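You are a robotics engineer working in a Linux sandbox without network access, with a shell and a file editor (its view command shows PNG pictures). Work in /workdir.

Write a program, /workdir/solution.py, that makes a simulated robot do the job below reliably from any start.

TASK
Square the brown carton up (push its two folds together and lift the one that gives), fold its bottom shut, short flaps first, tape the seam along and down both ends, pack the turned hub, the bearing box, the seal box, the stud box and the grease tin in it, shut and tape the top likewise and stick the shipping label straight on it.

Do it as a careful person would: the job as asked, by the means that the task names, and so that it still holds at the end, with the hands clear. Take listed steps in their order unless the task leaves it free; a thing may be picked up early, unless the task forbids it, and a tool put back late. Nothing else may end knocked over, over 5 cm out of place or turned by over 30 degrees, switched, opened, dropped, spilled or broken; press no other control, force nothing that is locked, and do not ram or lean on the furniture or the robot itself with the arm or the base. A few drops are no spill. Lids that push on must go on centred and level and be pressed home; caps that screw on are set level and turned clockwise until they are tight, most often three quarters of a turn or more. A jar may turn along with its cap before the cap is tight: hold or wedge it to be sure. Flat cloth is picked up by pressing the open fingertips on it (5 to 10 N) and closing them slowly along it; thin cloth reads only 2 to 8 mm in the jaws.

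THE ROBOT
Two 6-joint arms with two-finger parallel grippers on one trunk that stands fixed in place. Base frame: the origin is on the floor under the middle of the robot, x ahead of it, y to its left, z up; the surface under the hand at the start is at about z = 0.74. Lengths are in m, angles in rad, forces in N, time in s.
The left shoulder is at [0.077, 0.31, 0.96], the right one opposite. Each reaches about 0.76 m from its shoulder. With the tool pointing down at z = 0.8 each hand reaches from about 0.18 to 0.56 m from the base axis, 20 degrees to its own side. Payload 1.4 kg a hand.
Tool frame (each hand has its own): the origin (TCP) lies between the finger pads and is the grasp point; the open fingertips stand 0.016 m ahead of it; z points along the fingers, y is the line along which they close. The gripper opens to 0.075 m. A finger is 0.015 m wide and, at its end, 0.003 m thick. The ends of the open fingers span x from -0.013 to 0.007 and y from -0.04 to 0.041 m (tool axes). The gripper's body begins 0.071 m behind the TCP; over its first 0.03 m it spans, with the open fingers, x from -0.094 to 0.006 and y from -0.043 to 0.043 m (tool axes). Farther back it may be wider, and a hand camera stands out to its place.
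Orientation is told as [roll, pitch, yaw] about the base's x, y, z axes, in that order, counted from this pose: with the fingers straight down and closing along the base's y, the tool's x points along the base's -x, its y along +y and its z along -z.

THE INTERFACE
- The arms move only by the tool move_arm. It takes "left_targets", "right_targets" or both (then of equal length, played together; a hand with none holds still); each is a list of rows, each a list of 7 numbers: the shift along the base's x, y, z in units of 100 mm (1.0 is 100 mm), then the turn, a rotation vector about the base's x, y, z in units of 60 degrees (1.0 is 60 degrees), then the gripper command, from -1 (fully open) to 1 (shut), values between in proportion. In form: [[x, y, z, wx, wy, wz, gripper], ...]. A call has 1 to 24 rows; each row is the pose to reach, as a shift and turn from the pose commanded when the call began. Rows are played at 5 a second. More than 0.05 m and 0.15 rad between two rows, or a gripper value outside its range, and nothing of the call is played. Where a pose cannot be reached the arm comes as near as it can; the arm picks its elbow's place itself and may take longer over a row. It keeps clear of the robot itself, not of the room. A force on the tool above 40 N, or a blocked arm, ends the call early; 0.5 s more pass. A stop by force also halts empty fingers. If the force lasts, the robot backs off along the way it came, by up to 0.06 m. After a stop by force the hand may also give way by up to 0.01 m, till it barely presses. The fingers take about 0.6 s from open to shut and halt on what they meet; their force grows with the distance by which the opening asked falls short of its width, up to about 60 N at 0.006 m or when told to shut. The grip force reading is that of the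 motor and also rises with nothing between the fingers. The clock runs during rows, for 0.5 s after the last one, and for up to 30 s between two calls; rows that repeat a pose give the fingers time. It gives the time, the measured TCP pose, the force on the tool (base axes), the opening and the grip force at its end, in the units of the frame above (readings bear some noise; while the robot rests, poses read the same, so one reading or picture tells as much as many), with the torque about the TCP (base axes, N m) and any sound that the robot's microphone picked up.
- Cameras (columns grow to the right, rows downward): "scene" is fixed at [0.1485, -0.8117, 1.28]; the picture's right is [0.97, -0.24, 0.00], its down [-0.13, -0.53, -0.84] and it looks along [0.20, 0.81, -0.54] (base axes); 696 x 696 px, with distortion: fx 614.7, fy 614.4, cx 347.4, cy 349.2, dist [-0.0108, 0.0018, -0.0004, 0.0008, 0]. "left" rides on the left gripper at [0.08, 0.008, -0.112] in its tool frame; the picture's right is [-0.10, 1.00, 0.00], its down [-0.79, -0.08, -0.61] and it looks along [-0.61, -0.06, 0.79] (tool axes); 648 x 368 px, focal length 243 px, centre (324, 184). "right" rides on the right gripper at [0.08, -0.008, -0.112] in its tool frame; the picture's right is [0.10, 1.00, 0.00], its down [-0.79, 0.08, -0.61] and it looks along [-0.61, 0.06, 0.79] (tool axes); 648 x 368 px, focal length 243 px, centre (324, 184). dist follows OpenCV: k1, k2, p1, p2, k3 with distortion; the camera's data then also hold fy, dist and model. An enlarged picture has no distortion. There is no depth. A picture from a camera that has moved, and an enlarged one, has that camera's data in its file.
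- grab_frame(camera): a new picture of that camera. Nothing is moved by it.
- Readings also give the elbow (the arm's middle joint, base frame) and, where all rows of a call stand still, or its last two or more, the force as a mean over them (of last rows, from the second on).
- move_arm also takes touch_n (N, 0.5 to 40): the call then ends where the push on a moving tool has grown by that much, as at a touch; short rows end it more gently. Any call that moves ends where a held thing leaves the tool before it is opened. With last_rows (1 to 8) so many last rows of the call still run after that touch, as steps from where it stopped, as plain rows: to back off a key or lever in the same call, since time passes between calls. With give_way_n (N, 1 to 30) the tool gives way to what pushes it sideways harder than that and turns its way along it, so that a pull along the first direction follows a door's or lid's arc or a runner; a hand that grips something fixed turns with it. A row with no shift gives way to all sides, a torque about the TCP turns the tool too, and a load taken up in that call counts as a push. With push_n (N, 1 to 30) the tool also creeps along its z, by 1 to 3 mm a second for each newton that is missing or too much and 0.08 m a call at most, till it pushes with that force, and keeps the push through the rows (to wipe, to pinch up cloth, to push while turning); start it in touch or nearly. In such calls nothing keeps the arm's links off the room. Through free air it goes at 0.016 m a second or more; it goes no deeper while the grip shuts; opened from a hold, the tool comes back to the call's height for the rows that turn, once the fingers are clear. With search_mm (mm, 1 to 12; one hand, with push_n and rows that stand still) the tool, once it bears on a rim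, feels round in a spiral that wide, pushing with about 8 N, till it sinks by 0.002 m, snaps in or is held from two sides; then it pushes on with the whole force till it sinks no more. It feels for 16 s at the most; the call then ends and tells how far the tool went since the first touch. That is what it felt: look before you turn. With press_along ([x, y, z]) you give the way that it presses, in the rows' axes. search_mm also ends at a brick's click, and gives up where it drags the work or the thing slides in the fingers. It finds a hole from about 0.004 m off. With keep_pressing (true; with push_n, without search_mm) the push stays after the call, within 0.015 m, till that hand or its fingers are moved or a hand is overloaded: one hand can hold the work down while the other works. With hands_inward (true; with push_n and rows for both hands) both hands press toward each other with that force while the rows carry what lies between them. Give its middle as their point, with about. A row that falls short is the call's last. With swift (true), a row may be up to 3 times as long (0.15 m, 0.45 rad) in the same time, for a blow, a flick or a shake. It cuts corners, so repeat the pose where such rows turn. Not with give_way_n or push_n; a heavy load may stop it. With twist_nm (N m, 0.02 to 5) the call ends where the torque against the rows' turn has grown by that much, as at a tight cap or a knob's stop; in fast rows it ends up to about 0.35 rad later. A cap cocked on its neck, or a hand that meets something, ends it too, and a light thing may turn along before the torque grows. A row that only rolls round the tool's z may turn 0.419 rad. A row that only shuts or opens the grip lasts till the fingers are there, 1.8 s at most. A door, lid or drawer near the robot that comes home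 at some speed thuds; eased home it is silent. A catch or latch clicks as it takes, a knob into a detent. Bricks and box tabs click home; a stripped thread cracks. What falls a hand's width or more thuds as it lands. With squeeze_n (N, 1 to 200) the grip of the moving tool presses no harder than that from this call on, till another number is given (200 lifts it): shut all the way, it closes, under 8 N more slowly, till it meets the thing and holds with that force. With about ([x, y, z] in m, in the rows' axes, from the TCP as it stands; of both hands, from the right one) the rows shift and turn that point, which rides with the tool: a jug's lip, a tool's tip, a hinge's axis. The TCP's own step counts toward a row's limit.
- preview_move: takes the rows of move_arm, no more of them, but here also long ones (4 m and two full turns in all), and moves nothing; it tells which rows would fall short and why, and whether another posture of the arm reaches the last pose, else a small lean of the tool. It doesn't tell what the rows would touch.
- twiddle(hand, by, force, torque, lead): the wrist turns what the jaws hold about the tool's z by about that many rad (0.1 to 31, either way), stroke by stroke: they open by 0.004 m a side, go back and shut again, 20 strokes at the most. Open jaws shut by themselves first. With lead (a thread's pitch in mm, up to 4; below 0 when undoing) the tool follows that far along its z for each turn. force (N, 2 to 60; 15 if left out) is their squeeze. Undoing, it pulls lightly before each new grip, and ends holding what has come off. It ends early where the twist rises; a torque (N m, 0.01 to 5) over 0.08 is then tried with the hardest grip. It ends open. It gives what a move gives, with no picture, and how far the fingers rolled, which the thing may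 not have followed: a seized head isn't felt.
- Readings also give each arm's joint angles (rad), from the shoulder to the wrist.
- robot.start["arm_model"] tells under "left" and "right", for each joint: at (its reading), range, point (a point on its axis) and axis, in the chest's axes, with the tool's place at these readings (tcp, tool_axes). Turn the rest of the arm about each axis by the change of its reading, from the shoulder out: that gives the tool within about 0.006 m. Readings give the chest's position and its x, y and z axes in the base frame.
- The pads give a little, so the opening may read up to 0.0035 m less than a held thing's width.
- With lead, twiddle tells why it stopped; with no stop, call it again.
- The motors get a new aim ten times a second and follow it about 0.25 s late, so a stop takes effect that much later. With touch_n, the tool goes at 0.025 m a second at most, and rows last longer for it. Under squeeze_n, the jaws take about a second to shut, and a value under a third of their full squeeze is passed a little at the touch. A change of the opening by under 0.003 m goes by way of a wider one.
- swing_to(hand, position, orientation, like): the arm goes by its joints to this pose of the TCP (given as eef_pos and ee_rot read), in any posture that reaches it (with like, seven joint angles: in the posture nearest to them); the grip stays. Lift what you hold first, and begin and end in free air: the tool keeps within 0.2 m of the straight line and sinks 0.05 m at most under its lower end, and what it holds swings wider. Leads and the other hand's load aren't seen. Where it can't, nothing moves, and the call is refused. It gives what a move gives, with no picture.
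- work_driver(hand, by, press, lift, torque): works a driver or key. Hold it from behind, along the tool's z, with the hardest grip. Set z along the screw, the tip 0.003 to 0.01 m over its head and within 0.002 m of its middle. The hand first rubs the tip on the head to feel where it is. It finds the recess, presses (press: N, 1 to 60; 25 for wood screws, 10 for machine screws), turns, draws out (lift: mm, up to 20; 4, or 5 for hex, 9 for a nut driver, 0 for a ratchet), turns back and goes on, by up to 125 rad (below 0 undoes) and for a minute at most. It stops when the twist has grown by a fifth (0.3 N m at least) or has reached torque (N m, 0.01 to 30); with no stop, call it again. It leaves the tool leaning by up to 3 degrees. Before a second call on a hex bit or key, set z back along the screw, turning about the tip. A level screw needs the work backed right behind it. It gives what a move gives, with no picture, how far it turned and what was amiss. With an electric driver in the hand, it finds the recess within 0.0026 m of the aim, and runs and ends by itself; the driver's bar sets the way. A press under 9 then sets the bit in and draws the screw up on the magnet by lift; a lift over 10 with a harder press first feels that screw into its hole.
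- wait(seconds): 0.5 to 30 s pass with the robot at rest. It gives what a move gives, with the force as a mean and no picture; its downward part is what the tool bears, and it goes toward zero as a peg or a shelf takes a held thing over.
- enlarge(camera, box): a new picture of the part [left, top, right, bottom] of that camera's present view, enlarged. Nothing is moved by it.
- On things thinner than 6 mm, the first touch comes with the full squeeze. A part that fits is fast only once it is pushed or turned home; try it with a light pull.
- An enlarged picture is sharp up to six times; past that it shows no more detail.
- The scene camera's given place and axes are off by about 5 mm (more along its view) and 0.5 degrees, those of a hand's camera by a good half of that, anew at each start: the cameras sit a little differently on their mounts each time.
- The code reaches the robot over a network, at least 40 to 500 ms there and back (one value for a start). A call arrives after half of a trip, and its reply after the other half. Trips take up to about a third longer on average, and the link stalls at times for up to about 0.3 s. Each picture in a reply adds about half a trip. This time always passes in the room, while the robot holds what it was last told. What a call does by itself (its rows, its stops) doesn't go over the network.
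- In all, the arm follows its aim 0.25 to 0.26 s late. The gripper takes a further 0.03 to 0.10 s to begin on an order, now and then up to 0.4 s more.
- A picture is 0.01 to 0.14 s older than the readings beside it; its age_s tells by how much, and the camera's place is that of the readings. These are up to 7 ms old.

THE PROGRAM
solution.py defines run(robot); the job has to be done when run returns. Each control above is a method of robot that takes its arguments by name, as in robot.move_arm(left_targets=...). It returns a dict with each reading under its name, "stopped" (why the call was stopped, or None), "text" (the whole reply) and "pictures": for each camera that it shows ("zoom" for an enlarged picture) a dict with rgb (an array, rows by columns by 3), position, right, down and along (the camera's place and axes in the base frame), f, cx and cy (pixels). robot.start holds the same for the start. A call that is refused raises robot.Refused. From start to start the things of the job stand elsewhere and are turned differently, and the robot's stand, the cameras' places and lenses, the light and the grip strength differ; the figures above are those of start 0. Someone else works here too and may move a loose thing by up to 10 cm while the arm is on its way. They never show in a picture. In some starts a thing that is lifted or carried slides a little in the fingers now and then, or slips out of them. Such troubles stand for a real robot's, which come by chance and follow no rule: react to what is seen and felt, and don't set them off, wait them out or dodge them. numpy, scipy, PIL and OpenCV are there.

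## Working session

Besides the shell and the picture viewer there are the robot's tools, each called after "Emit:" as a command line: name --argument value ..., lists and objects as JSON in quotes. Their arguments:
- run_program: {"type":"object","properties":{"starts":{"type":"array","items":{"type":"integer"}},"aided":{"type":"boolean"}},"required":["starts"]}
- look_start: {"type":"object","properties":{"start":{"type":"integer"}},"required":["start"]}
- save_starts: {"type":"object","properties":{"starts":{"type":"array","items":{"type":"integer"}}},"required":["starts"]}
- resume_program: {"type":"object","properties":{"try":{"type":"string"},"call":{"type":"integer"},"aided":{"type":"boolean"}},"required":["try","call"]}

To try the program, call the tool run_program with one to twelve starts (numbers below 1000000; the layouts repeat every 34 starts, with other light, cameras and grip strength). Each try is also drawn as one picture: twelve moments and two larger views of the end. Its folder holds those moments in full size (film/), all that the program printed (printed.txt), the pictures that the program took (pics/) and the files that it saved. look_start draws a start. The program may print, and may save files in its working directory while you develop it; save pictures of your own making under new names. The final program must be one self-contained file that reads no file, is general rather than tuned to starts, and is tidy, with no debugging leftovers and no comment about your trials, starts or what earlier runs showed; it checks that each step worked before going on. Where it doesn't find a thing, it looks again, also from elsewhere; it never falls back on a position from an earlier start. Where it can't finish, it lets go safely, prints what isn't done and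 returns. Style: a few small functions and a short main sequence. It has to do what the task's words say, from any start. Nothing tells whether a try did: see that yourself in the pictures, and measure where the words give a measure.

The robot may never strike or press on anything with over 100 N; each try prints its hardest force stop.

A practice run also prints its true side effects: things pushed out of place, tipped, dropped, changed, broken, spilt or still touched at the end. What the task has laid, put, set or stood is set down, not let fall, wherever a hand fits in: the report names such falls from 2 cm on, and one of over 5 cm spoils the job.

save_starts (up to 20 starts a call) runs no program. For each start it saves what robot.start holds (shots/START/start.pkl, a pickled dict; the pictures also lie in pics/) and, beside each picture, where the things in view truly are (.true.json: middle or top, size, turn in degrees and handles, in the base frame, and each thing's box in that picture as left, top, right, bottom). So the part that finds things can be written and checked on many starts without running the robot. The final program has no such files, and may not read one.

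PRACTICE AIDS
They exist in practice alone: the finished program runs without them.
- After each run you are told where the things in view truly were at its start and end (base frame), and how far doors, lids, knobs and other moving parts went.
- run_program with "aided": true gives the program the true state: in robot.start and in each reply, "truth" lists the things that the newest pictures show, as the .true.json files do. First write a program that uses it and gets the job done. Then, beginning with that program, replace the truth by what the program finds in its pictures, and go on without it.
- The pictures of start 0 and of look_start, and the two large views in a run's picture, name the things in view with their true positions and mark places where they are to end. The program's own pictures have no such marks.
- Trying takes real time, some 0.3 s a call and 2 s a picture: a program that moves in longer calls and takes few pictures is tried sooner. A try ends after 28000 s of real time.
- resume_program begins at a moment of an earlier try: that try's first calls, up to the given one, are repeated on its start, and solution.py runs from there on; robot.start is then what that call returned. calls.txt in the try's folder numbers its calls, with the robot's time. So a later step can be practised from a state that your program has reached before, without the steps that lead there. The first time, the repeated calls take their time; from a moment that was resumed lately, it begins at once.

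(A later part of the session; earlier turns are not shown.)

```bash
cd /workdir; wc -l dev/*.py; cat mk.sh fin.sh; cat dev/core.py
```

```text
   358 dev/box.py
   285 dev/core.py
    86 dev/dbg.py
     5 dev/dev_run.py
    35 dev/e.py
    15 dev/e1.py
    13 dev/e2.py
    55 dev/e3.py
    19 dev/e_cal.py
    37 dev/e_long.py
    22 dev/e_prev.py
    24 dev/e_short.py
     6 dev/e_sq.py
    17 dev/e_survey.py
     8 dev/exp1.py
   229 dev/eyes.py
    11 dev/final_run.py
   242 dev/goods.py
    19 dev/ik.py
    96 dev/label.py
   152 dev/look.py
    46 dev/main.py
    92 dev/plan.py
   194 dev/rig.py
   149 dev/see.py
   102 dev/shapes.py
    74 dev/st.py
   220 dev/tape.py
    50 dev/truth.py
    18 dev/util.py
  2679 total
#!/bin/bash
# usage: mk.sh [main part]  (dev build; default dev_run.py)
cd /workdir/dev; cat core.py eyes.py rig.py shapes.py look.py see.py dbg.py box.py tape.py goods.py label.py plan.py main.py ${1:-dev_run.py} > ../solution.py; python3 -m py_compile ../solution.py && python3 -m pyflakes ../solution.py 2>/dev/null | grep undefined; date
#!/bin/bash
# final build
cd /workdir/dev; cat core.py eyes.py rig.py shapes.py look.py see.py box.py tape.py goods.py label.py plan.py main.py final_run.py | grep -v '# DEV$' > ../solution.py; python3 -m py_compile ../solution.py; python3 -m pyflakes ../solution.py; wc ../solution.py; date
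from collections import namedtuple
from contextlib import suppress
from copy import copy

import numpy as np
import cv2
from scipy.ndimage import map_coordinates, uniform_filter1d
from scipy.sparse.csgraph import shortest_path
from scipy.spatial import ConvexHull
from scipy.spatial.transform import Rotation as Rot

TABLE = 0.74
DOWN = np.diag([-1.0, 1.0, -1.0])
X, Y, Z = np.eye(3)
OPEN, SHUT = -1.0, 1.0
FINGERTIP, WRIST, NO_LOAD = 0.016 * Z, 0.0437 * X + 0.1665 * Z, (0.0, np.zeros(3))
Aim = namedtuple('Aim', 'at R grip push', defaults=(None, None, None, np.zeros(3)))
Block = namedtuple('Block', 'at R half')
GRID = np.mgrid[-1:1:7j, -1:1:5j, -1:1:3j].reshape(3, -1).T
STIFFNESS, MOST_GIVE = np.array([80.0, 80.0, 80.0, 10.0, 10.0, 10.0]), 0.095


def vec(*a):
    return np.array(a, float)


def unit(v):
    return np.asarray(v, float) / np.linalg.norm(v)


def turn(axis, degrees):
    return Rot.from_rotvec(unit(axis) * np.radians(degrees)).as_matrix()


def rotvec(matrix):
    return Rot.from_matrix(matrix).as_rotvec()


def facing(heading, lean, roll=0.0):
    """Tool axes: fingers leaning from straight down toward a heading, rolled about themselves (degrees)."""
    return turn(Z, heading) @ turn(Y, -lean) @ turn(Z, roll) @ DOWN


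def heading(v):
    return np.degrees(np.arctan2(v[1], v[0]))


def sincos(degrees):
    return np.sin(np.radians(degrees)), np.cos(np.radians(degrees))


def gap(balls, blocks):
    """The least distance between balls (x, y, z, radius) and blocks; less than zero where they overlap."""
    at, R, half = map(np.array, zip(*blocks))
    beyond = np.abs((balls[:, :3] - at[:, None]) @ R) - half[:, None]
    return float((np.linalg.norm(np.maximum(beyond, 0), axis=2) + np.minimum(beyond.max(axis=2), 0) - balls[:, 3]).min())


def clearance(blocks, others):
    """The least distance between two sets of blocks."""
    dots = lambda some: np.pad(np.vstack([at + (GRID * half) @ R.T for at, R, half in some]), ((0, 0), (0, 1)))
    return min(gap(dots(blocks), others), gap(dots(others), blocks))


def best_of(choices, ease, enough):
    """The first choice that is easy enough, or else the easiest; and its ease."""
    best, found = -np.inf, None
    for choice in choices:
        least = enough
        for value in ease(choice):
            least = min(least, value)
            if least <= best:
                break
        if least > best:
            best, found = least, choice
        if best >= enough:
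            break
    return found, best


class Spot:
    """A place on the table with a heading: u runs along it (a), v to its left (n), z up."""

    def __init__(self, at, degrees):
        self.at, self.heading, self.R = vec(at[0], at[1], TABLE), float(degrees), turn(Z, degrees)
        self.a, self.n = self.R[:, 0], self.R[:, 1]

    def __call__(self, u=0.0, v=0.0, z=0.0):
        return self.at + self.R @ (u, v, z)

    def block(self, size, u=0.0, v=0.0):
        return Block(self(u, v, size[2] / 2), self.R, vec(*size) / 2)

    def moved(self, u=0.0, v=0.0, degrees=0.0):
        return Spot(self(u, v), self.heading + degrees)

    def off(self, other):
        """How far apart two spots are, counting a turn by what it does 0.1 m from the middle."""
        return np.linalg.norm(self.at - other.at) + 0.1 * np.linalg.norm(self.a - other.a)

    def toward(self, other, share):
        return Spot(self.at + share * (other.at - self.at), self.heading + share * (other.heading - self.heading))


def jaws(width):
    """Gripper command for an opening in metres."""
    return float(np.clip(1 - 2 * width / 0.075, -1, 1))


def hand_balls(width):
    """Balls that fill a hand, in its own axes; the last two are the fingertips."""
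    body = [(-0.044, 0, -0.167, 0.038), (-0.044, 0, -0.125, 0.034), (0.08, 0, -0.112, 0.019), (0.035, 0, -0.112, 0.012)]
    body += [(x, y, -0.086, 0.02) for x in (-0.077, -0.044, -0.011) for y in (-0.026, 0.026)]
    fingers = ((-0.06, 0.01, -0.06, 0.015), (-0.012, 0.01, -0.055, 0.016), (-0.03, 0.005, -0.03, 0.011),
               (-0.005, 0.003, -0.02, 0.011), (-0.003, -0.003, 0.009, 0.007))
    return np.array(body + [(x, side * (width / 2 + out), z, r) for x, out, z, r in fingers for side in (1, -1)])


class Arm:
    """One arm: its readings, the pose last commanded and its kinematics."""

    def __init__(self, name, start):
        self.name = name
        model = start['arm_model'][name]
        real = [0, 1, 3, 4, 5, 6]
        chest, axes = vec(*start['chest position']), np.array(start['chest axes']).T
        self.zero = np.array(model['at'])[real]
        self.limits = np.array(model['range'])[real]
        self.points = np.array(model['point'])[real] @ axes.T + chest
        self.axes = np.array([unit(a) for a in np.array(model['axis'])[real] @ axes.T])
        self.home = (axes @ model['tcp'] + chest,
                     Rot.from_matrix(axes @ np.array(model['tool_axes']).T).as_matrix())
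        self.shoulder = vec(*self.points[0, :2], self.points[1, 2])
        self.offset, self.shift = np.zeros(6), np.zeros(3)
        self.read(start)
        self.tip, self.load, self.held, self.trim = FINGERTIP, NO_LOAD, np.zeros((0, 4)), np.zeros(6)
        self.reset(jaws(self.width))

    def read(self, reply):
        get = lambda key: np.array(reply[self.name + '_' + key], float)
        self.told = get('eef_pos'), Rot.from_euler('xyz', get('ee_rot')).as_matrix() @ DOWN
        self.force, self.width = get('force'), float(get('width'))
        self.readings = get('joint angles')[[0, 1, 3, 4, 5, 6]]
        self.q = self.readings + self.offset
        self.p, self.R = self.turned(self.told[0] + self.shift, self.told[1], self.readings, self.offset)

    def chain(self, q):
        """Tool pose, and each joint's point and axis, at these joint angles."""
        R, t, points, axes = np.eye(3), self.shift, [], []
        for point, axis, angle in zip(self.points, self.axes, q - self.zero):
            points.append(R @ point + t)
            axes.append(R @ axis)
            step = cv2.Rodrigues(axis * angle)[0]
            t = t + R @ (point - step @ point)
            R = R @ step
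        return R @ self.home[0] + t, R @ self.home[1], np.array(points), np.array(axes)

    @property
    def ends(self):
        """The true angles at which the joints' readings reach their limits."""
        return self.limits + self.offset[:, None]

    def levers(self, q):
        """How the tool shifts and turns with each joint."""
        p, _, points, axes = self.chain(q)
        return np.cross(axes, p - points).T, axes.T

    def turned(self, p, R, q, by):
        """A pose near the joint angles q, after the joints have turned by so much."""
        (here, faced), (there, turned) = self.chain(q)[:2], self.chain(q + by)[:2]
        return p + there - here, turned @ faced.T @ R

    def solve(self, p, R):
        """Joint angles for a pose, and how far (rad) the nearest joint stays from its end."""
        x, z = R[:, 0], R[:, 2]
        wrist = p - R @ WRIST - self.shoulder - self.shift
        swing = np.arctan2(wrist[1], wrist[0])
        out = vec(np.cos(swing), np.sin(swing), 0)
        pitch = np.arctan2(-z[2], z @ out)
        far, high = wrist @ out - 0.0738 * np.cos(pitch) - 0.02, wrist[2] + 0.0738 * np.sin(pitch)
        stretch = (far ** 2 + high ** 2 - 0.264 ** 2 - 0.2522 ** 2) / (2 * 0.264 * 0.2522)
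        bend = np.arccos(np.clip(stretch, -1, 1))
        upper = np.arctan2(high, far) + np.arctan2(0.2522 * np.sin(bend), 0.264 + 0.2522 * np.cos(bend))
        side = np.sin(pitch) * out + np.cos(pitch) * Z
        mirror = np.sign(self.axes[0, 2])
        q = vec(mirror * swing, np.pi / 2 - upper, bend + 0.2402, pitch + upper - bend - 0.2402,
                np.pi / 2 - mirror * np.arcsin(np.clip(z @ np.cross(Z, out), -1, 1)),
                mirror * np.arctan2(np.cross(x, side) @ z, -side @ x))
        room = min((q - self.ends[:, 0]).min(), (self.ends[:, 1] - q).min(), bend - self.offset[2] - 0.15)
        return q, float(room if stretch < 1 else 1 - stretch - 0.15)

    def balls(self, q, grip):
        """Balls that fill the arm and what it holds; the last two are the fingertips."""
        p, R, points, _ = self.chain(q)
        wrist = p - R @ WRIST
        links = np.vstack([np.linspace(points[2], points[3], 5), (points[3] + points[4]) / 2, wrist + 0.065 * unit(points[4] - wrist)])
        hand = np.vstack([self.held, hand_balls(0.0375 * (1 - grip))])
        return np.vstack([np.c_[links, [0.04] * 6 + [0.034]], np.c_[p + hand[:, :3] @ R.T, hand[:, 3]]])

    def body(self, q, grip):
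        """The same balls, with those of the upper arm before them."""
        points = self.chain(q)[2]
        return np.vstack([np.c_[np.linspace(points[1], points[2], 6)[:5], np.full(5, 0.04)], self.balls(q, grip)])

    def confined(self, q, margin=0.0):
        return np.clip(q, *(self.ends + (margin, -margin)).T)

    def reachable(self, aim):
        """The aim with the tool turned as little as it takes to bring it within reach."""
        R = aim.R
        for _ in range(40):
            p = aim.at - R @ self.tip
            q, room = self.solve(p, R)
            if room >= 0.03:
                break
            if q[2] - self.offset[2] < 0.43:
                R = turn(np.cross(R[:, 2], aim.at - self.shoulder), 2) @ R
            else:
                R = self.chain(self.confined(q, 0.035))[1]
        return aim._replace(R=R)

    def tool(self, aim):
        """The tool's pose for an aim of the working tip."""
        return aim.at - aim.R @ self.tip, aim.R

    def bias(self, aim, q):
        """How far from the angles q of an aim the joints must be sent, for their offsets and their give under load and push."""
        p, R = self.tool(aim)
        points, axes = self.chain(q)[2:]
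        loads = ((self.load[0] * Z, p + R @ self.load[1]), (aim.push, aim.at))
        give = sum(np.cross(axes, at - points) @ force for force, at in loads) / STIFFNESS
        give = give / max(np.linalg.norm(give @ np.cross(axes, p - points)) / MOST_GIVE, 1)
        return self.confined(q + give, 0.015) - self.offset - q

    def command(self, aim):
        """The pose to command for an aim."""
        q = self.confined(self.solve(*self.tool(aim))[0])
        p, R = self.turned(*self.tool(aim), q, self.bias(aim, q))
        return p - self.shift + self.trim[:3], Rot.from_rotvec(self.trim[3:]).as_matrix() @ R

    def work_with(self, tip, load=NO_LOAD, held=()):
        """From now on aims place this point of the tool; load is a weight and where it hangs, held its balls."""
        self.aim = self.aim._replace(at=self.aim.at + self.aim.R @ (tip - self.tip))
        self.tip, self.load, self.held = tip, load, np.reshape(held, (-1, 4))

    def reset(self, grip):
        self.aim, self.sent = Aim(self.at, self.R, grip), self.told

    @property
    def at(self):
        return self.p + self.R @ self.tip


class Camera:
    """A picture with the place of the camera that took it."""

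    def __init__(self, picture):
        self.rgb = np.asarray(picture['rgb'])
        self.at = np.array(picture['position'], float)
        axes = np.array([picture[k] for k in ('right', 'down', 'along')], float).T
        self.R = Rot.from_matrix(axes).as_matrix()
        self.K = np.array([[picture['f'], 0, picture['cx']],
                           [0, picture.get('fy', picture['f']), picture['cy']], [0, 0, 1.0]])
        self.dist = np.array(picture.get('dist', np.zeros(5)), float)

    def project(self, points):
        points = np.asarray(points, float)
        c = (points.reshape(-1, 3) - self.at) @ self.R
        x, y = (c[:, :2] / np.maximum(c[:, 2:], 1e-4)).T
        k1, k2, p1, p2, k3 = self.dist
        r2 = np.minimum(x * x + y * y, 4.0)
        gain = 1 + r2 * (k1 + r2 * (k2 + r2 * k3))
        u = x * gain + 2 * p1 * x * y + p2 * (r2 + 2 * x * x)
        v = y * gain + p1 * (r2 + 2 * y * y) + 2 * p2 * x * y
        uv = np.c_[u, v] * np.diag(self.K)[:2] + self.K[:2, 2] - 0.5
        return uv.reshape(points.shape[:-1] + (2,))

    def rays(self, pixels):
        pixels = np.asarray(pixels, float).reshape(-1, 1, 2) + 0.5
        flat = cv2.undistortPoints(pixels, self.K, self.dist).reshape(-1, 2)
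        return np.c_[flat, np.ones(len(flat))] @ self.R.T

    def on_plane(self, pixels, z):
        rays = self.rays(pixels)
        return self.at + rays * ((z - self.at[2]) / rays[:, 2])[:, None]
```

```bash
cd /workdir; cat dev/rig.py
```

```text
class Stuck(Exception):
    """A step that cannot be done."""


class Upset(Stuck):
    """A step that went amiss and may be tried again."""


def blend(a, b, share):
    """The aim that share of the way from aim a to aim b."""
    R = Rot.from_rotvec(share * rotvec(b.R @ a.R.T)).as_matrix() @ a.R
    return Aim(a.at + share * (b.at - a.at), R, b.grip, a.push + share * (b.push - a.push))


def after(last, aim):
    """An aim in which what was left out stays as it was."""
    return Aim(*(old if new is None else new for old, new in zip(last, aim)))


def steps_between(a, b, speed, spin):
    """How many rows it takes from one pose to another."""
    return int(np.ceil(5 * max(np.linalg.norm(b[0] - a[0]) / speed,
                               np.linalg.norm(rotvec(b[1] @ a[1].T)) / spin, 0.01)))


class Rig:
    """Both arms and the cameras."""

    def __init__(self, robot):
        self.robot = robot
        self.left, self.right = Arm('left', robot.start), Arm('right', robot.start)
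        self.arms = (self.left, self.right)
        self.reply, self.eyes, self.goods, self.grasp, self.gun_home = robot.start, Eyes(robot, self.arms), {}, None, None
        self.blocks = {'table': Block(vec(0.6, 0, TABLE - 0.1), np.eye(3), vec(0.4, 1, 0.1)),
                       'bench': Block(vec(0, 0, 0.77), np.eye(3), vec(0.165, 0.48, 0.1))}

    def note(self, reply):
        self.reply = reply
        for arm in self.arms:
            arm.read(reply)
        return reply

    def play(self, aims, **options):
        """Play equally many aims for one or both arms as rows; a call that ends early is an upset."""
        rows, last = {arm: [] for arm in aims}, {arm: arm.sent for arm in aims}
        for step in zip(*aims.values()):
            step = [arm.reachable(aim) for arm, aim in zip(aims, step)]
            sent = {arm: arm.command(aim) for arm, aim in zip(aims, step)}
            count = max(steps_between(last[arm], sent[arm], 0.245, 0.74) for arm in aims)
            for arm, aim in zip(aims, step):
                ends = [Aim(*pose, aim.grip, aim.push) for pose in (last[arm], sent[arm])]
                rows[arm] += [(blend(*ends, (k + 1) / count), aim) for k in range(count)]
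            last = sent
        for first in range(0, len(rows[arm]), 24):
            targets = {arm.name + '_targets': [
                [*((row.at - arm.sent[0]) * 10).tolist(), *(rotvec(row.R @ arm.sent[1].T) / np.radians(60)).tolist(),
                 row.grip] for row, _ in part[first:first + 24]] for arm, part in rows.items()}
            reply = self.note(self.robot.move_arm(**targets, **options))
            for arm, part in rows.items():
                row, arm.aim = part[first:first + 24][-1]
                arm.sent = row[:2]
                self.trace(arm, reply)  # DEV
            trouble = reply['stopped'] or next((key for key in reply if 'out of reach' in key or 'leant on' in key), None)
            if trouble:
                for arm in self.arms if reply['stopped'] else rows:
                    self.relax(arm)
                raise Upset(trouble)

    def relax(self, arm):
        """Command an arm to stand where it is, so that the next rows start from a known pose."""
        with suppress(self.robot.Refused):
            angles = Rot.from_matrix(arm.told[1] @ DOWN).as_euler('xyz')
            told = arm.told
            self.note(self.robot.swing_to(hand=arm.name, position=arm.told[0].tolist(), orientation=angles.tolist(),
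                                          like=np.insert(arm.readings, 2, 0).tolist()))
        arm.reset(arm.aim.grip)
        arm.sent, arm.trim = told, np.zeros(6)
        self.trace(arm, self.reply)  # DEV

    def follow(self, paths, speed=0.2, spin=0.7, hold=0, **options):
        """Move arms together in straight lines through equally many aims each."""
        aims = {arm: [arm.aim] for arm in paths}
        for step in zip(*paths.values()):
            legs = {arm: (aims[arm][-1], after(aims[arm][-1], to)) for arm, to in zip(paths, step)}
            count = max(steps_between(arm.command(a), arm.command(b), speed, spin) for arm, (a, b) in legs.items())
            for arm, (a, b) in legs.items():
                aims[arm] += [blend(a, b, (k + 1) / count) for k in range(count)]
        self.play({arm: part[1:] + part[-1:] * hold for arm, part in aims.items()}, **options)

    def others(self, but=()):
        return [block for name, block in self.blocks.items() if name not in but]

    def ease(self, arm, aim, blocks):
        """How freely an arm stands at an aim: the room of its joints (rad) or of its body (dm), whichever is less."""
        q, room = arm.solve(*arm.tool(aim))
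        if room < 0:
            return room
        sent = arm.balls(q + arm.bias(aim, q) if aim.push.any() else q - arm.offset, aim.grip) - np.r_[arm.shift, 0]
        return min(room, 10 * gap(arm.balls(q, aim.grip)[:-2], blocks), 10 * gap(sent, [self.blocks['bench']]))

    def easiest(self, arm, styles, aims, blocks, enough):
        """Of several styles, each of which gives some aims, the first easy enough or else the easiest; and its ease."""
        return best_of(styles, lambda style: (self.ease(arm, aim, blocks) for aim in aims(style)), enough)

    def partner(self, arm, margin=0.0):
        """Blocks that fill the other arm."""
        other = self.arms[arm is self.left]
        balls = other.body(other.q, SHUT)[1:len(other.held) + 22:2]
        return [Block(ball[:3], np.eye(3), np.full(3, ball[3] + margin)) for ball in balls]

    def apart(self, *aims):
        """How far (dm) the two arms stay from each other at their aims."""
        left, right = (arm.body(arm.solve(*arm.tool(aim))[0], aim.grip) for arm, aim in zip(self.arms, aims))
        return 10 * (np.linalg.norm(left[:, None, :3] - right[:, :3], axis=2) - left[:, 3:] - right[:, 3]).min()

    def route(self, arm, goal, margin):
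        """Joint angles that lead an arm round the known things and the other arm to a goal."""
        blocks = self.others() + self.partner(arm, margin)
        ends = (arm.aim, goal)
        vias = [arm.reachable(aim._replace(at=aim.at + up * Z - back * aim.R[:, 2]))
                for aim in ends for up, back in ((0.05, 0), (0.11, 0), (0.18, 0), (0.02, 0.06), (0.1, 0.08))]
        vias += [Aim(arm.shoulder + (x, y, 0.08), facing(np.degrees(np.arctan2(y, x)), 35))
                 for x, y in ((0.36, 0), (0.3, -0.2), (0.3, 0.2))]
        nodes = np.array([arm.confined(arm.solve(*arm.tool(aim))[0], 0.03) for aim in (*ends, *vias)])
        room = lambda q: gap(arm.balls(q, goal.grip), blocks)
        need = np.minimum([room(q) - 0.003 for q in nodes[:2]], 0.025)
        cost = np.linalg.norm((nodes[:, None] - nodes) * (2, 2, 2, 1, 1, 0.5), axis=2) + 0.2
        tried = set()
        while True:
            before = shortest_path(cost, indices=1, return_predecessors=True)[1]
            way = [0]
            while way[-1] != 1:
                way.append(before[way[-1]])
            fresh = [leg for leg in zip(way, way[1:]) if leg not in tried]
            if not fresh:
                return nodes[way]
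            for i, j in fresh:
                tried |= {(i, j), (j, i)}
                steps = np.linspace(nodes[i], nodes[j], int(cost[i, j] / 0.1) + 2)
                wanted = np.min([need[k] + 0.06 * np.linalg.norm(steps - nodes[k], axis=1) for k in (0, 1)], axis=0)
                lack = (np.minimum(wanted, 0.025) - [room(q) for q in steps]).max()
                cost[i, j] = cost[j, i] = cost[i, j] + 2000 * max(lack, 0)

    def travel(self, goals):
        """Move arms through free air, one after the other and by their joints, which keeps the way within reach."""
        goals = {arm: arm.reachable(after(arm.aim, goal)) for arm, goal in goals.items()}
        goals = {arm: goal for arm, goal in goals.items() if not all(map(np.allclose, goal, arm.aim))}
        crowded = lambda arm: -gap(arm.balls(arm.solve(*arm.tool(goals[arm]))[0], SHUT), self.partner(arm))
        for arm in sorted(goals, key=crowded):
            goal = goals[arm]
            for margin in (0.01, 0.04, 0.07):
                way = self.route(arm, goal, margin)
                poses = [arm.chain(q)[:2] for a, b in zip(way, way[1:])
                         for q in np.linspace(a, b, int(np.abs((b - a) * (1.4, 1.4, 1.4, 1, 1, 1)).max() / 0.13) + 2)[1:]]
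                arm.trim = np.zeros(6)
                try:
                    self.play({arm: [Aim(p + R @ arm.tip, R, goal.grip) for p, R in poses[:-1]] + [goal]})
                    break
                except Upset as trouble:
                    if margin > 0.05 or 'out of reach' not in str(trouble):
                        raise

    def arrive(self, goals, what, has_moved):
        """Bring hands near a thing and look whether it still stands where it stood, which may take them away again."""
        self.travel(goals)
        if has_moved():
            raise Upset(f'the {what} has been moved')
        self.travel(goals)

    def go(self, arm, at=None, R=None, grip=None, push=np.zeros(3), **options):
        self.follow({arm: [Aim(at, R, grip, push)]}, **options)

    def shift(self, arm, by, **options):
        self.go(arm, arm.aim.at + by, **options)

    def steer(self, arm, *ways):
        """Allow, in the next moves, for how far an arm has strayed along directions in which nothing holds it."""
        arm.trim = arm.trim + 0.7 * np.r_[sum(((arm.aim.at - arm.at) @ way) * way for way in ways), np.zeros(3)]

    def settle(self, *arms, within=0.0015, tries=3):
        """Take out sag and friction, so that arms in free air stand where they were sent."""
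        for done in range(tries):
            off = {arm: np.r_[arm.tool(arm.aim)[0] - arm.p, rotvec(arm.aim.R @ arm.R.T)] for arm in arms}
            off = {arm: error for arm, error in off.items()
                   if np.linalg.norm(error[:3]) > within or np.linalg.norm(error[3:]) > 0.025}
            if not off:
                return
            for arm, error in off.items():
                if done and np.linalg.norm(error[:3]) > 0.016:
                    raise Upset(f'the {arm.name} hand is held up')
                arm.trim = arm.trim + 0.8 * error
            self.play({arm: [arm.aim] for arm in off})
```

```bash
cd /workdir; cat dev/tape.py
```

```text
GUN_BALLS = np.array([(0.037 + 0.03 * c, 0.0085 + 0.03 * s, 0, 0.03) for s, c in map(sincos, range(0, 360, 45))]
                     + [(0.1415, -0.0505, z, 0.014) for z in (-0.014, 0.014)] + [(0.115, -0.025, 0, 0.027)]
                     + [(u, -0.017, 0, 0.018) for u in (-0.138, -0.11, -0.08, -0.05)])
ROLLER, GUN_MASS = vec(0.1415, -0.0505, 0), vec(0.03, 0, 0)
Grasp = namedtuple('Grasp', 'at R')
REVERSED = Grasp(vec(-0.057, -0.017, 0), facing(0, 15, 180))
TOWING = [Grasp(vec(u, -0.017, 0), turn(X, -tilt) @ facing(0, lean))
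          for u, lean, tilt in ((-0.07, 30, 0), (-0.09, 35, 0), (-0.11, 40, 0), (-0.12, 44, 8), (-0.12, 44, 16), (-0.12, 44, 24))]
ROLLER_WAY = ((0.165, -0.055, 90), (0.1, 0.016, 90), (0, 0.012, 85), (-0.075, 0.012, 40), (-0.13, 0.012, 25), (-0.12, -0.036, 25), (-0.175, -0.02, 70))


def grasp_aim(gun, grasp, up=0.0):
    return Aim(gun(*grasp.at[:2], GUN_HEIGHT + up), gun.R @ grasp.R, OPEN)


def hold_gun(rig, grasp):
    """From now on the right arm's aims place the roller."""
    rig.grasp, local = grasp, lambda p: (p - grasp.at) @ grasp.R
    rig.right.work_with(local(ROLLER), (4.2, local(GUN_MASS)), np.c_[local(GUN_BALLS[:, :3]), GUN_BALLS[:, 3]])


def see_grasp(rig):
    """Measure how the gun sits in the hand."""
    R = rig.right
    axes = R.R @ rig.grasp.R.T
    pose = lambda x: (R.p + axes @ (x[:3] - Rot.from_rotvec(x[3:]).apply(rig.grasp.at)), axes @ Rot.from_rotvec(x[3:]).as_matrix())
    R.held = R.held[:0]
    views = [rig.eyes.close_up(pose(np.zeros(6))[0], 0.4)] + [rig.eyes.hand(arm) for arm in rig.arms]
    found = fit(views, lambda x: gun_solids(*pose(x)), np.zeros(6), vec(0.01, 0.005, 0.01, 0.04, 0.12, 0.04), (24, 16, 10, 6, 4, 3))
    at, axes = pose(found.numbers * (found.quality > 0.3))
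    log('gun in hand q%.2f' % found.quality, found.numbers[:3] * 1000, np.degrees(found.numbers[3:]), 'err', TRUTH.get('red tape gun') and ((at - TRUTH['red tape gun']['centre']) * 1000).round())  # DEV
    hold_gun(rig, Grasp((R.p - at) @ axes, axes.T @ R.R))


def grip_gun(rig, grasp):
    """Close the right hand on the lying gun's handle."""
    R = rig.right
    R.work_with(np.zeros(3))
    before = rig.gun
    rig.travel({R: grasp_aim(before, grasp, 0.08)})
    if see_gun(rig, before).off(before) > 0.025:
        raise Upset('the tape gun has been moved')
    rig.gun_home = rig.gun_home or rig.gun
    for up in (0.03, 0.0):
        rig.follow({R: [grasp_aim(rig.gun, grasp, up)]}, speed=0.1)
        rig.settle(R, within=0.002)
    rig.go(R, grip=SHUT, hold=3)
    if not 0.012 < R.width < 0.03:
        raise Upset('the tape gun is not in the hand')


def release_gun(rig, spot):
    R = rig.right
    rig.go(R, grip=OPEN, hold=2)
    rig.shift(R, 0.08 * Z)
    R.work_with(FINGERTIP)
    see_gun(rig, spot)


def take_gun(rig):
    grip_gun(rig, REVERSED)
    hold_gun(rig, REVERSED)
    rig.blocks = {name: block for name, block in rig.blocks.items() if name not in ('roll', 'handle')}
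    rig.shift(rig.right, 0.07 * Z, speed=0.1)
    see_grasp(rig)


def lay_gun(rig, spot):
    """Set the gun down flat and let go."""
    R = rig.right
    lying = lambda up: Aim(spot(*ROLLER[:2], GUN_HEIGHT + up), spot.R @ rig.grasp.R)
    rig.travel({R: lying(0.07)})
    see_grasp(rig)
    rig.follow({R: [lying(0.015)]}, speed=0.1)
    rig.settle(R)
    rig.follow({R: [lying(0.0)]}, speed=0.05)
    R.work_with(np.zeros(3))
    rig.grasp = None
    rig.go(R, speed=0.05, spin=0.2)
    release_gun(rig, spot)


def tow_gun(rig, goal):
    """Slide the lying gun along the table by its handle."""
    R = rig.right
    R.work_with(np.zeros(3))
    aims = lambda grasp: [grasp_aim(spot, grasp, up) for spot in (rig.gun, goal) for up in (0, 0.08)]
    grasp, ease = rig.easiest(R, TOWING, aims, rig.others(('roll', 'handle')), 0.1)
    log('gun tow', grasp.at[0], ease)  # DEV
    grip_gun(rig, grasp)
    rig.follow({R: [grasp_aim(rig.gun.toward(goal, share), grasp)._replace(grip=SHUT) for share in (0.5, 1)]}, speed=0.08, spin=0.3)
    rig.steer(R, X, Y)
    rig.go(R, hold=1)
    release_gun(rig, goal)


def gun_rest(rig):
    """A place far to the right where the gun can be taken both ways."""
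    R, near = rig.right, rig.others(('table', 'carton', 'roll', 'handle'))

    def eases(spot):
        yield 10 * (spot(-0.1)[0] - rig.low[0]) + 0.1
        yield 10 * gap(np.c_[spot(0, 0, GUN_HEIGHT) + GUN_BALLS[:, :3] @ spot.R.T, GUN_BALLS[:, 3]], near + [rig.carton.hull()])
        yield from (rig.ease(R, grasp_aim(spot, grasp, up), near) for grasp in (REVERSED, TOWING[0]) for up in (0, 0.08))
    R.work_with(np.zeros(3))
    rests = [Spot((x, y), way) for y in np.arange(-0.72, -0.5, 0.02) for way in range(20, 80, 10) for x in rig.low[0] + vec(0.1, 0.07, 0.13)]
    rest, ease = best_of(rests, eases, 0.12)
    log('gun rest', rest.at, rest.heading, ease)  # DEV
    R.work_with(FINGERTIP)
    return rest


def move_gun(rig, spot):
    until(rig, 'move the tape gun', lambda: not rig.grasp and rig.gun.off(spot) < 0.025, lambda: (lay_gun if rig.grasp else tow_gun)(rig, spot))


def roller_aim(rig, carton, u, z, dip, push=np.zeros(3)):
    """The aim for the roller at u along the seam and z over the top, the gun's head dipped by so many degrees."""
    return Aim(carton.spot(u, 0, carton.rim + 0.002 + z), carton.spot.R @ turn(Y, dip) @ turn(X, 90) @ rig.grasp.R, SHUT, push)


def astride_aim(carton, up, width, press=0.0, back=0.0):
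    """The aim for the left hand with a finger on each long flap."""
    return Aim(carton.spot(-0.075 - back, 0, carton.rim + 0.002 + up), facing(carton.spot.heading, 40), jaws(width), -press * Z)


def steadying_aim(carton, up=0.0, press=0.0, against=0.0):
    """The aim for the left hand on the far long flap, out of the gun's way."""
    return Aim(carton.spot(-0.035, 0.018, carton.rim + 0.002 + up), facing(carton.spot.heading - 60, 60, 45), SHUT, -press * Z - against * carton.spot.a)


def is_shut(carton):
    return min(carton.flaps[[0, 2]]) > 66


def hold_flaps(rig):
    """Press both long flaps flat with the left hand, while the gun waits at the right end."""
    L, R = rig.arms
    carton = arrive(rig, {L: astride_aim(rig.carton, 0.085, 0.075), R: roller_aim(rig, rig.carton, LONG / 2 + 0.06, -0.035, 90)})
    rig.settle(L)
    for step in (((0.045, 0.075), (0.03, 0.075, 5), (0.022, 0.066, 9)), ((0.012, 0.052, 13),), ((0.002, 0.03, 16),) * 2):
        rig.follow({L: [astride_aim(carton, *pose) for pose in step]}, speed=0.06)
    carton = see_carton(rig, carton.bent((0, 2), 89), carton.bent((0, 2), 55))
    if min(carton.flaps[[0, 2]]) < 55 or L.at[2] > L.aim.at[2] + 0.009:
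        raise Upset('the long flaps do not go down')


def run_tape(rig):
    """Run the roller up one end, along the seam and down the other end, and cut the tape there."""
    L, R = rig.arms
    carton, box, end = rig.carton, rig.carton.spot, (LONG + BOARD) / 2 + 0.012
    a, height = box.a, carton.rim + 0.002

    def roll(poses, push, *free):
        for pose in poses:
            rig.follow({R: [roller_aim(rig, carton, *pose, push)]}, speed=0.05, spin=0.4)
            rig.steer(R, box.n, *free)
            log('gun', ((R.at - box(0, 0, height)) @ box.R * 1000).round(), (R.force @ box.R).round(), rig.reply.get('heard', ''))  # DEV

    rig.follow({R: [roller_aim(rig, carton, end + 0.018, -0.055, 90)]}, speed=0.06)
    see_grasp(rig)
    rig.follow({R: [roller_aim(rig, carton, end + 0.01, -0.055, 90)]}, speed=0.06)
    rig.settle(R, within=0.003)
    roll([(end, z, 90) for z in (-0.055, -0.035, -0.012)], -6 * a, Z)
    roll([(end, 0.004, 90), (end - 0.012, 0.016, 90)], -1.5 * a)
    rig.follow({L: [astride_aim(carton, 0.002, 0.03, 13)]})
    roll([(end - 0.02, 0.012, 90)], -4 * Z, a)
    roll([(u, 0.012, 85) for u in (0.08, 0.055, 0.03, 0.0)], -8 * Z, a)
    shot(rig, 'half', box(0, 0, height), .35)  # DEV
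    rig.follow({L: [astride_aim(carton, 0.005, 0.03), astride_aim(carton, 0.035, 0.03, 0, 0.01), Aim(box(-0.1, 0.09, height + 0.05), steadying_aim(carton).R),
                    Aim(box(-0.03, 0.12, height + 0.05), grip=SHUT)]}, speed=0.12)
    roll([(-0.025, 0.012, 70), (-0.05, 0.012, 55), (-0.075, 0.012, 40)], -8 * Z, a)
    roll([(-0.09, 0.012, 32), (-0.1, 0.012, 32)], -8 * Z, a)
    roll([(-0.1, 0.014, 28), (-end - 0.01, 0.012, 25)], 0 * a, a, Z)
    rig.follow({L: [steadying_aim(carton, 0.025)]}, speed=0.12)
    rig.settle(L, within=0.003)
    rig.follow({L: [steadying_aim(carton, 0, 15)]}, speed=0.05)
    shot(rig, 'steady', box(0, 0, height), .35)  # DEV
    roll([(-end - 0.01, -0.004, 25), (-end - 0.006, -0.014, 25)], 0 * a, a, Z)
    roll([(-end, -0.014, 25)], 3 * a, Z)
    rig.follow({L: [steadying_aim(carton, 0, 15, 3)]}, speed=0.05)
    roll([(-end, z, 25) for z in (-0.016, -0.028, -0.038)] + [(-end, -0.048, 33)], 7 * a, Z)
    shot(rig, 'finish', box(-end, 0, height), .25)  # DEV
    roll([(-end, -0.056, 48), (-end - 0.004, -0.056, 58)], 4 * a, Z)
    rig.follow({L: [steadying_aim(carton, 0, 15)], R: [roller_aim(rig, carton, -end - 0.01, -0.056, 62)]}, speed=0.05)
    roll([(-end - 0.03, -0.05, 65), (-end - 0.06, -0.02, 70), (-end - 0.06, 0.04, 70)], 0 * a)
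    rig.follow({L: [steadying_aim(carton, 0.004), steadying_aim(carton, 0.05)]}, speed=0.1)
    see_carton(rig, carton.bent((0, 2), 90), carton.bent((0, 2), 50))


def is_taped(rig):
    """Whether the long flaps stay down and the tape is seen along the seam and down both ends."""
    (L, R), box, top = rig.arms, rig.carton.spot, rig.carton.rim + 0.002
    if rig.grasp or not is_shut(rig.carton):
        return False
    rig.travel({L: Aim(box(-0.15, 0.07, top + 0.09), facing(box.heading - 20, 30), SHUT),
                R: Aim(box(0.17, -0.065, top + 0.11), facing(box.heading + 115, 20), SHUT)})
    box = see_carton(rig).spot
    views = [rig.eyes.close_up(box(0, 0, top), 0.35), rig.eyes.hand(L), rig.eyes.hand(R)]
    log('shot', last_pic())  # DEV
    stretches = [([box(u, 0, top) for u in np.linspace(-0.09, 0.09, 10)], Z)]
    stretches += [([box(end * (LONG + BOARD) / 2, 0, top - z) for z in (0.016, 0.026, 0.036)], end * box.a) for end in (1, -1)]
    return min([taped_share(views, np.array(points), normal, box.n) for points, normal in stretches]) > 0.85


def tape(rig):
    def step():
        park(rig, rig.left)
        move_gun(rig, rig.gun_rest)
        fold_longs(rig)
        bring(rig, rig.taping)
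        park(rig, rig.left)
        take_gun(rig)
        hold_flaps(rig)
        run_tape(rig)
        park(rig, rig.left)
        move_gun(rig, rig.gun_rest)
    until(rig, 'tape the seam', lambda: is_taped(rig), step, 4)
```

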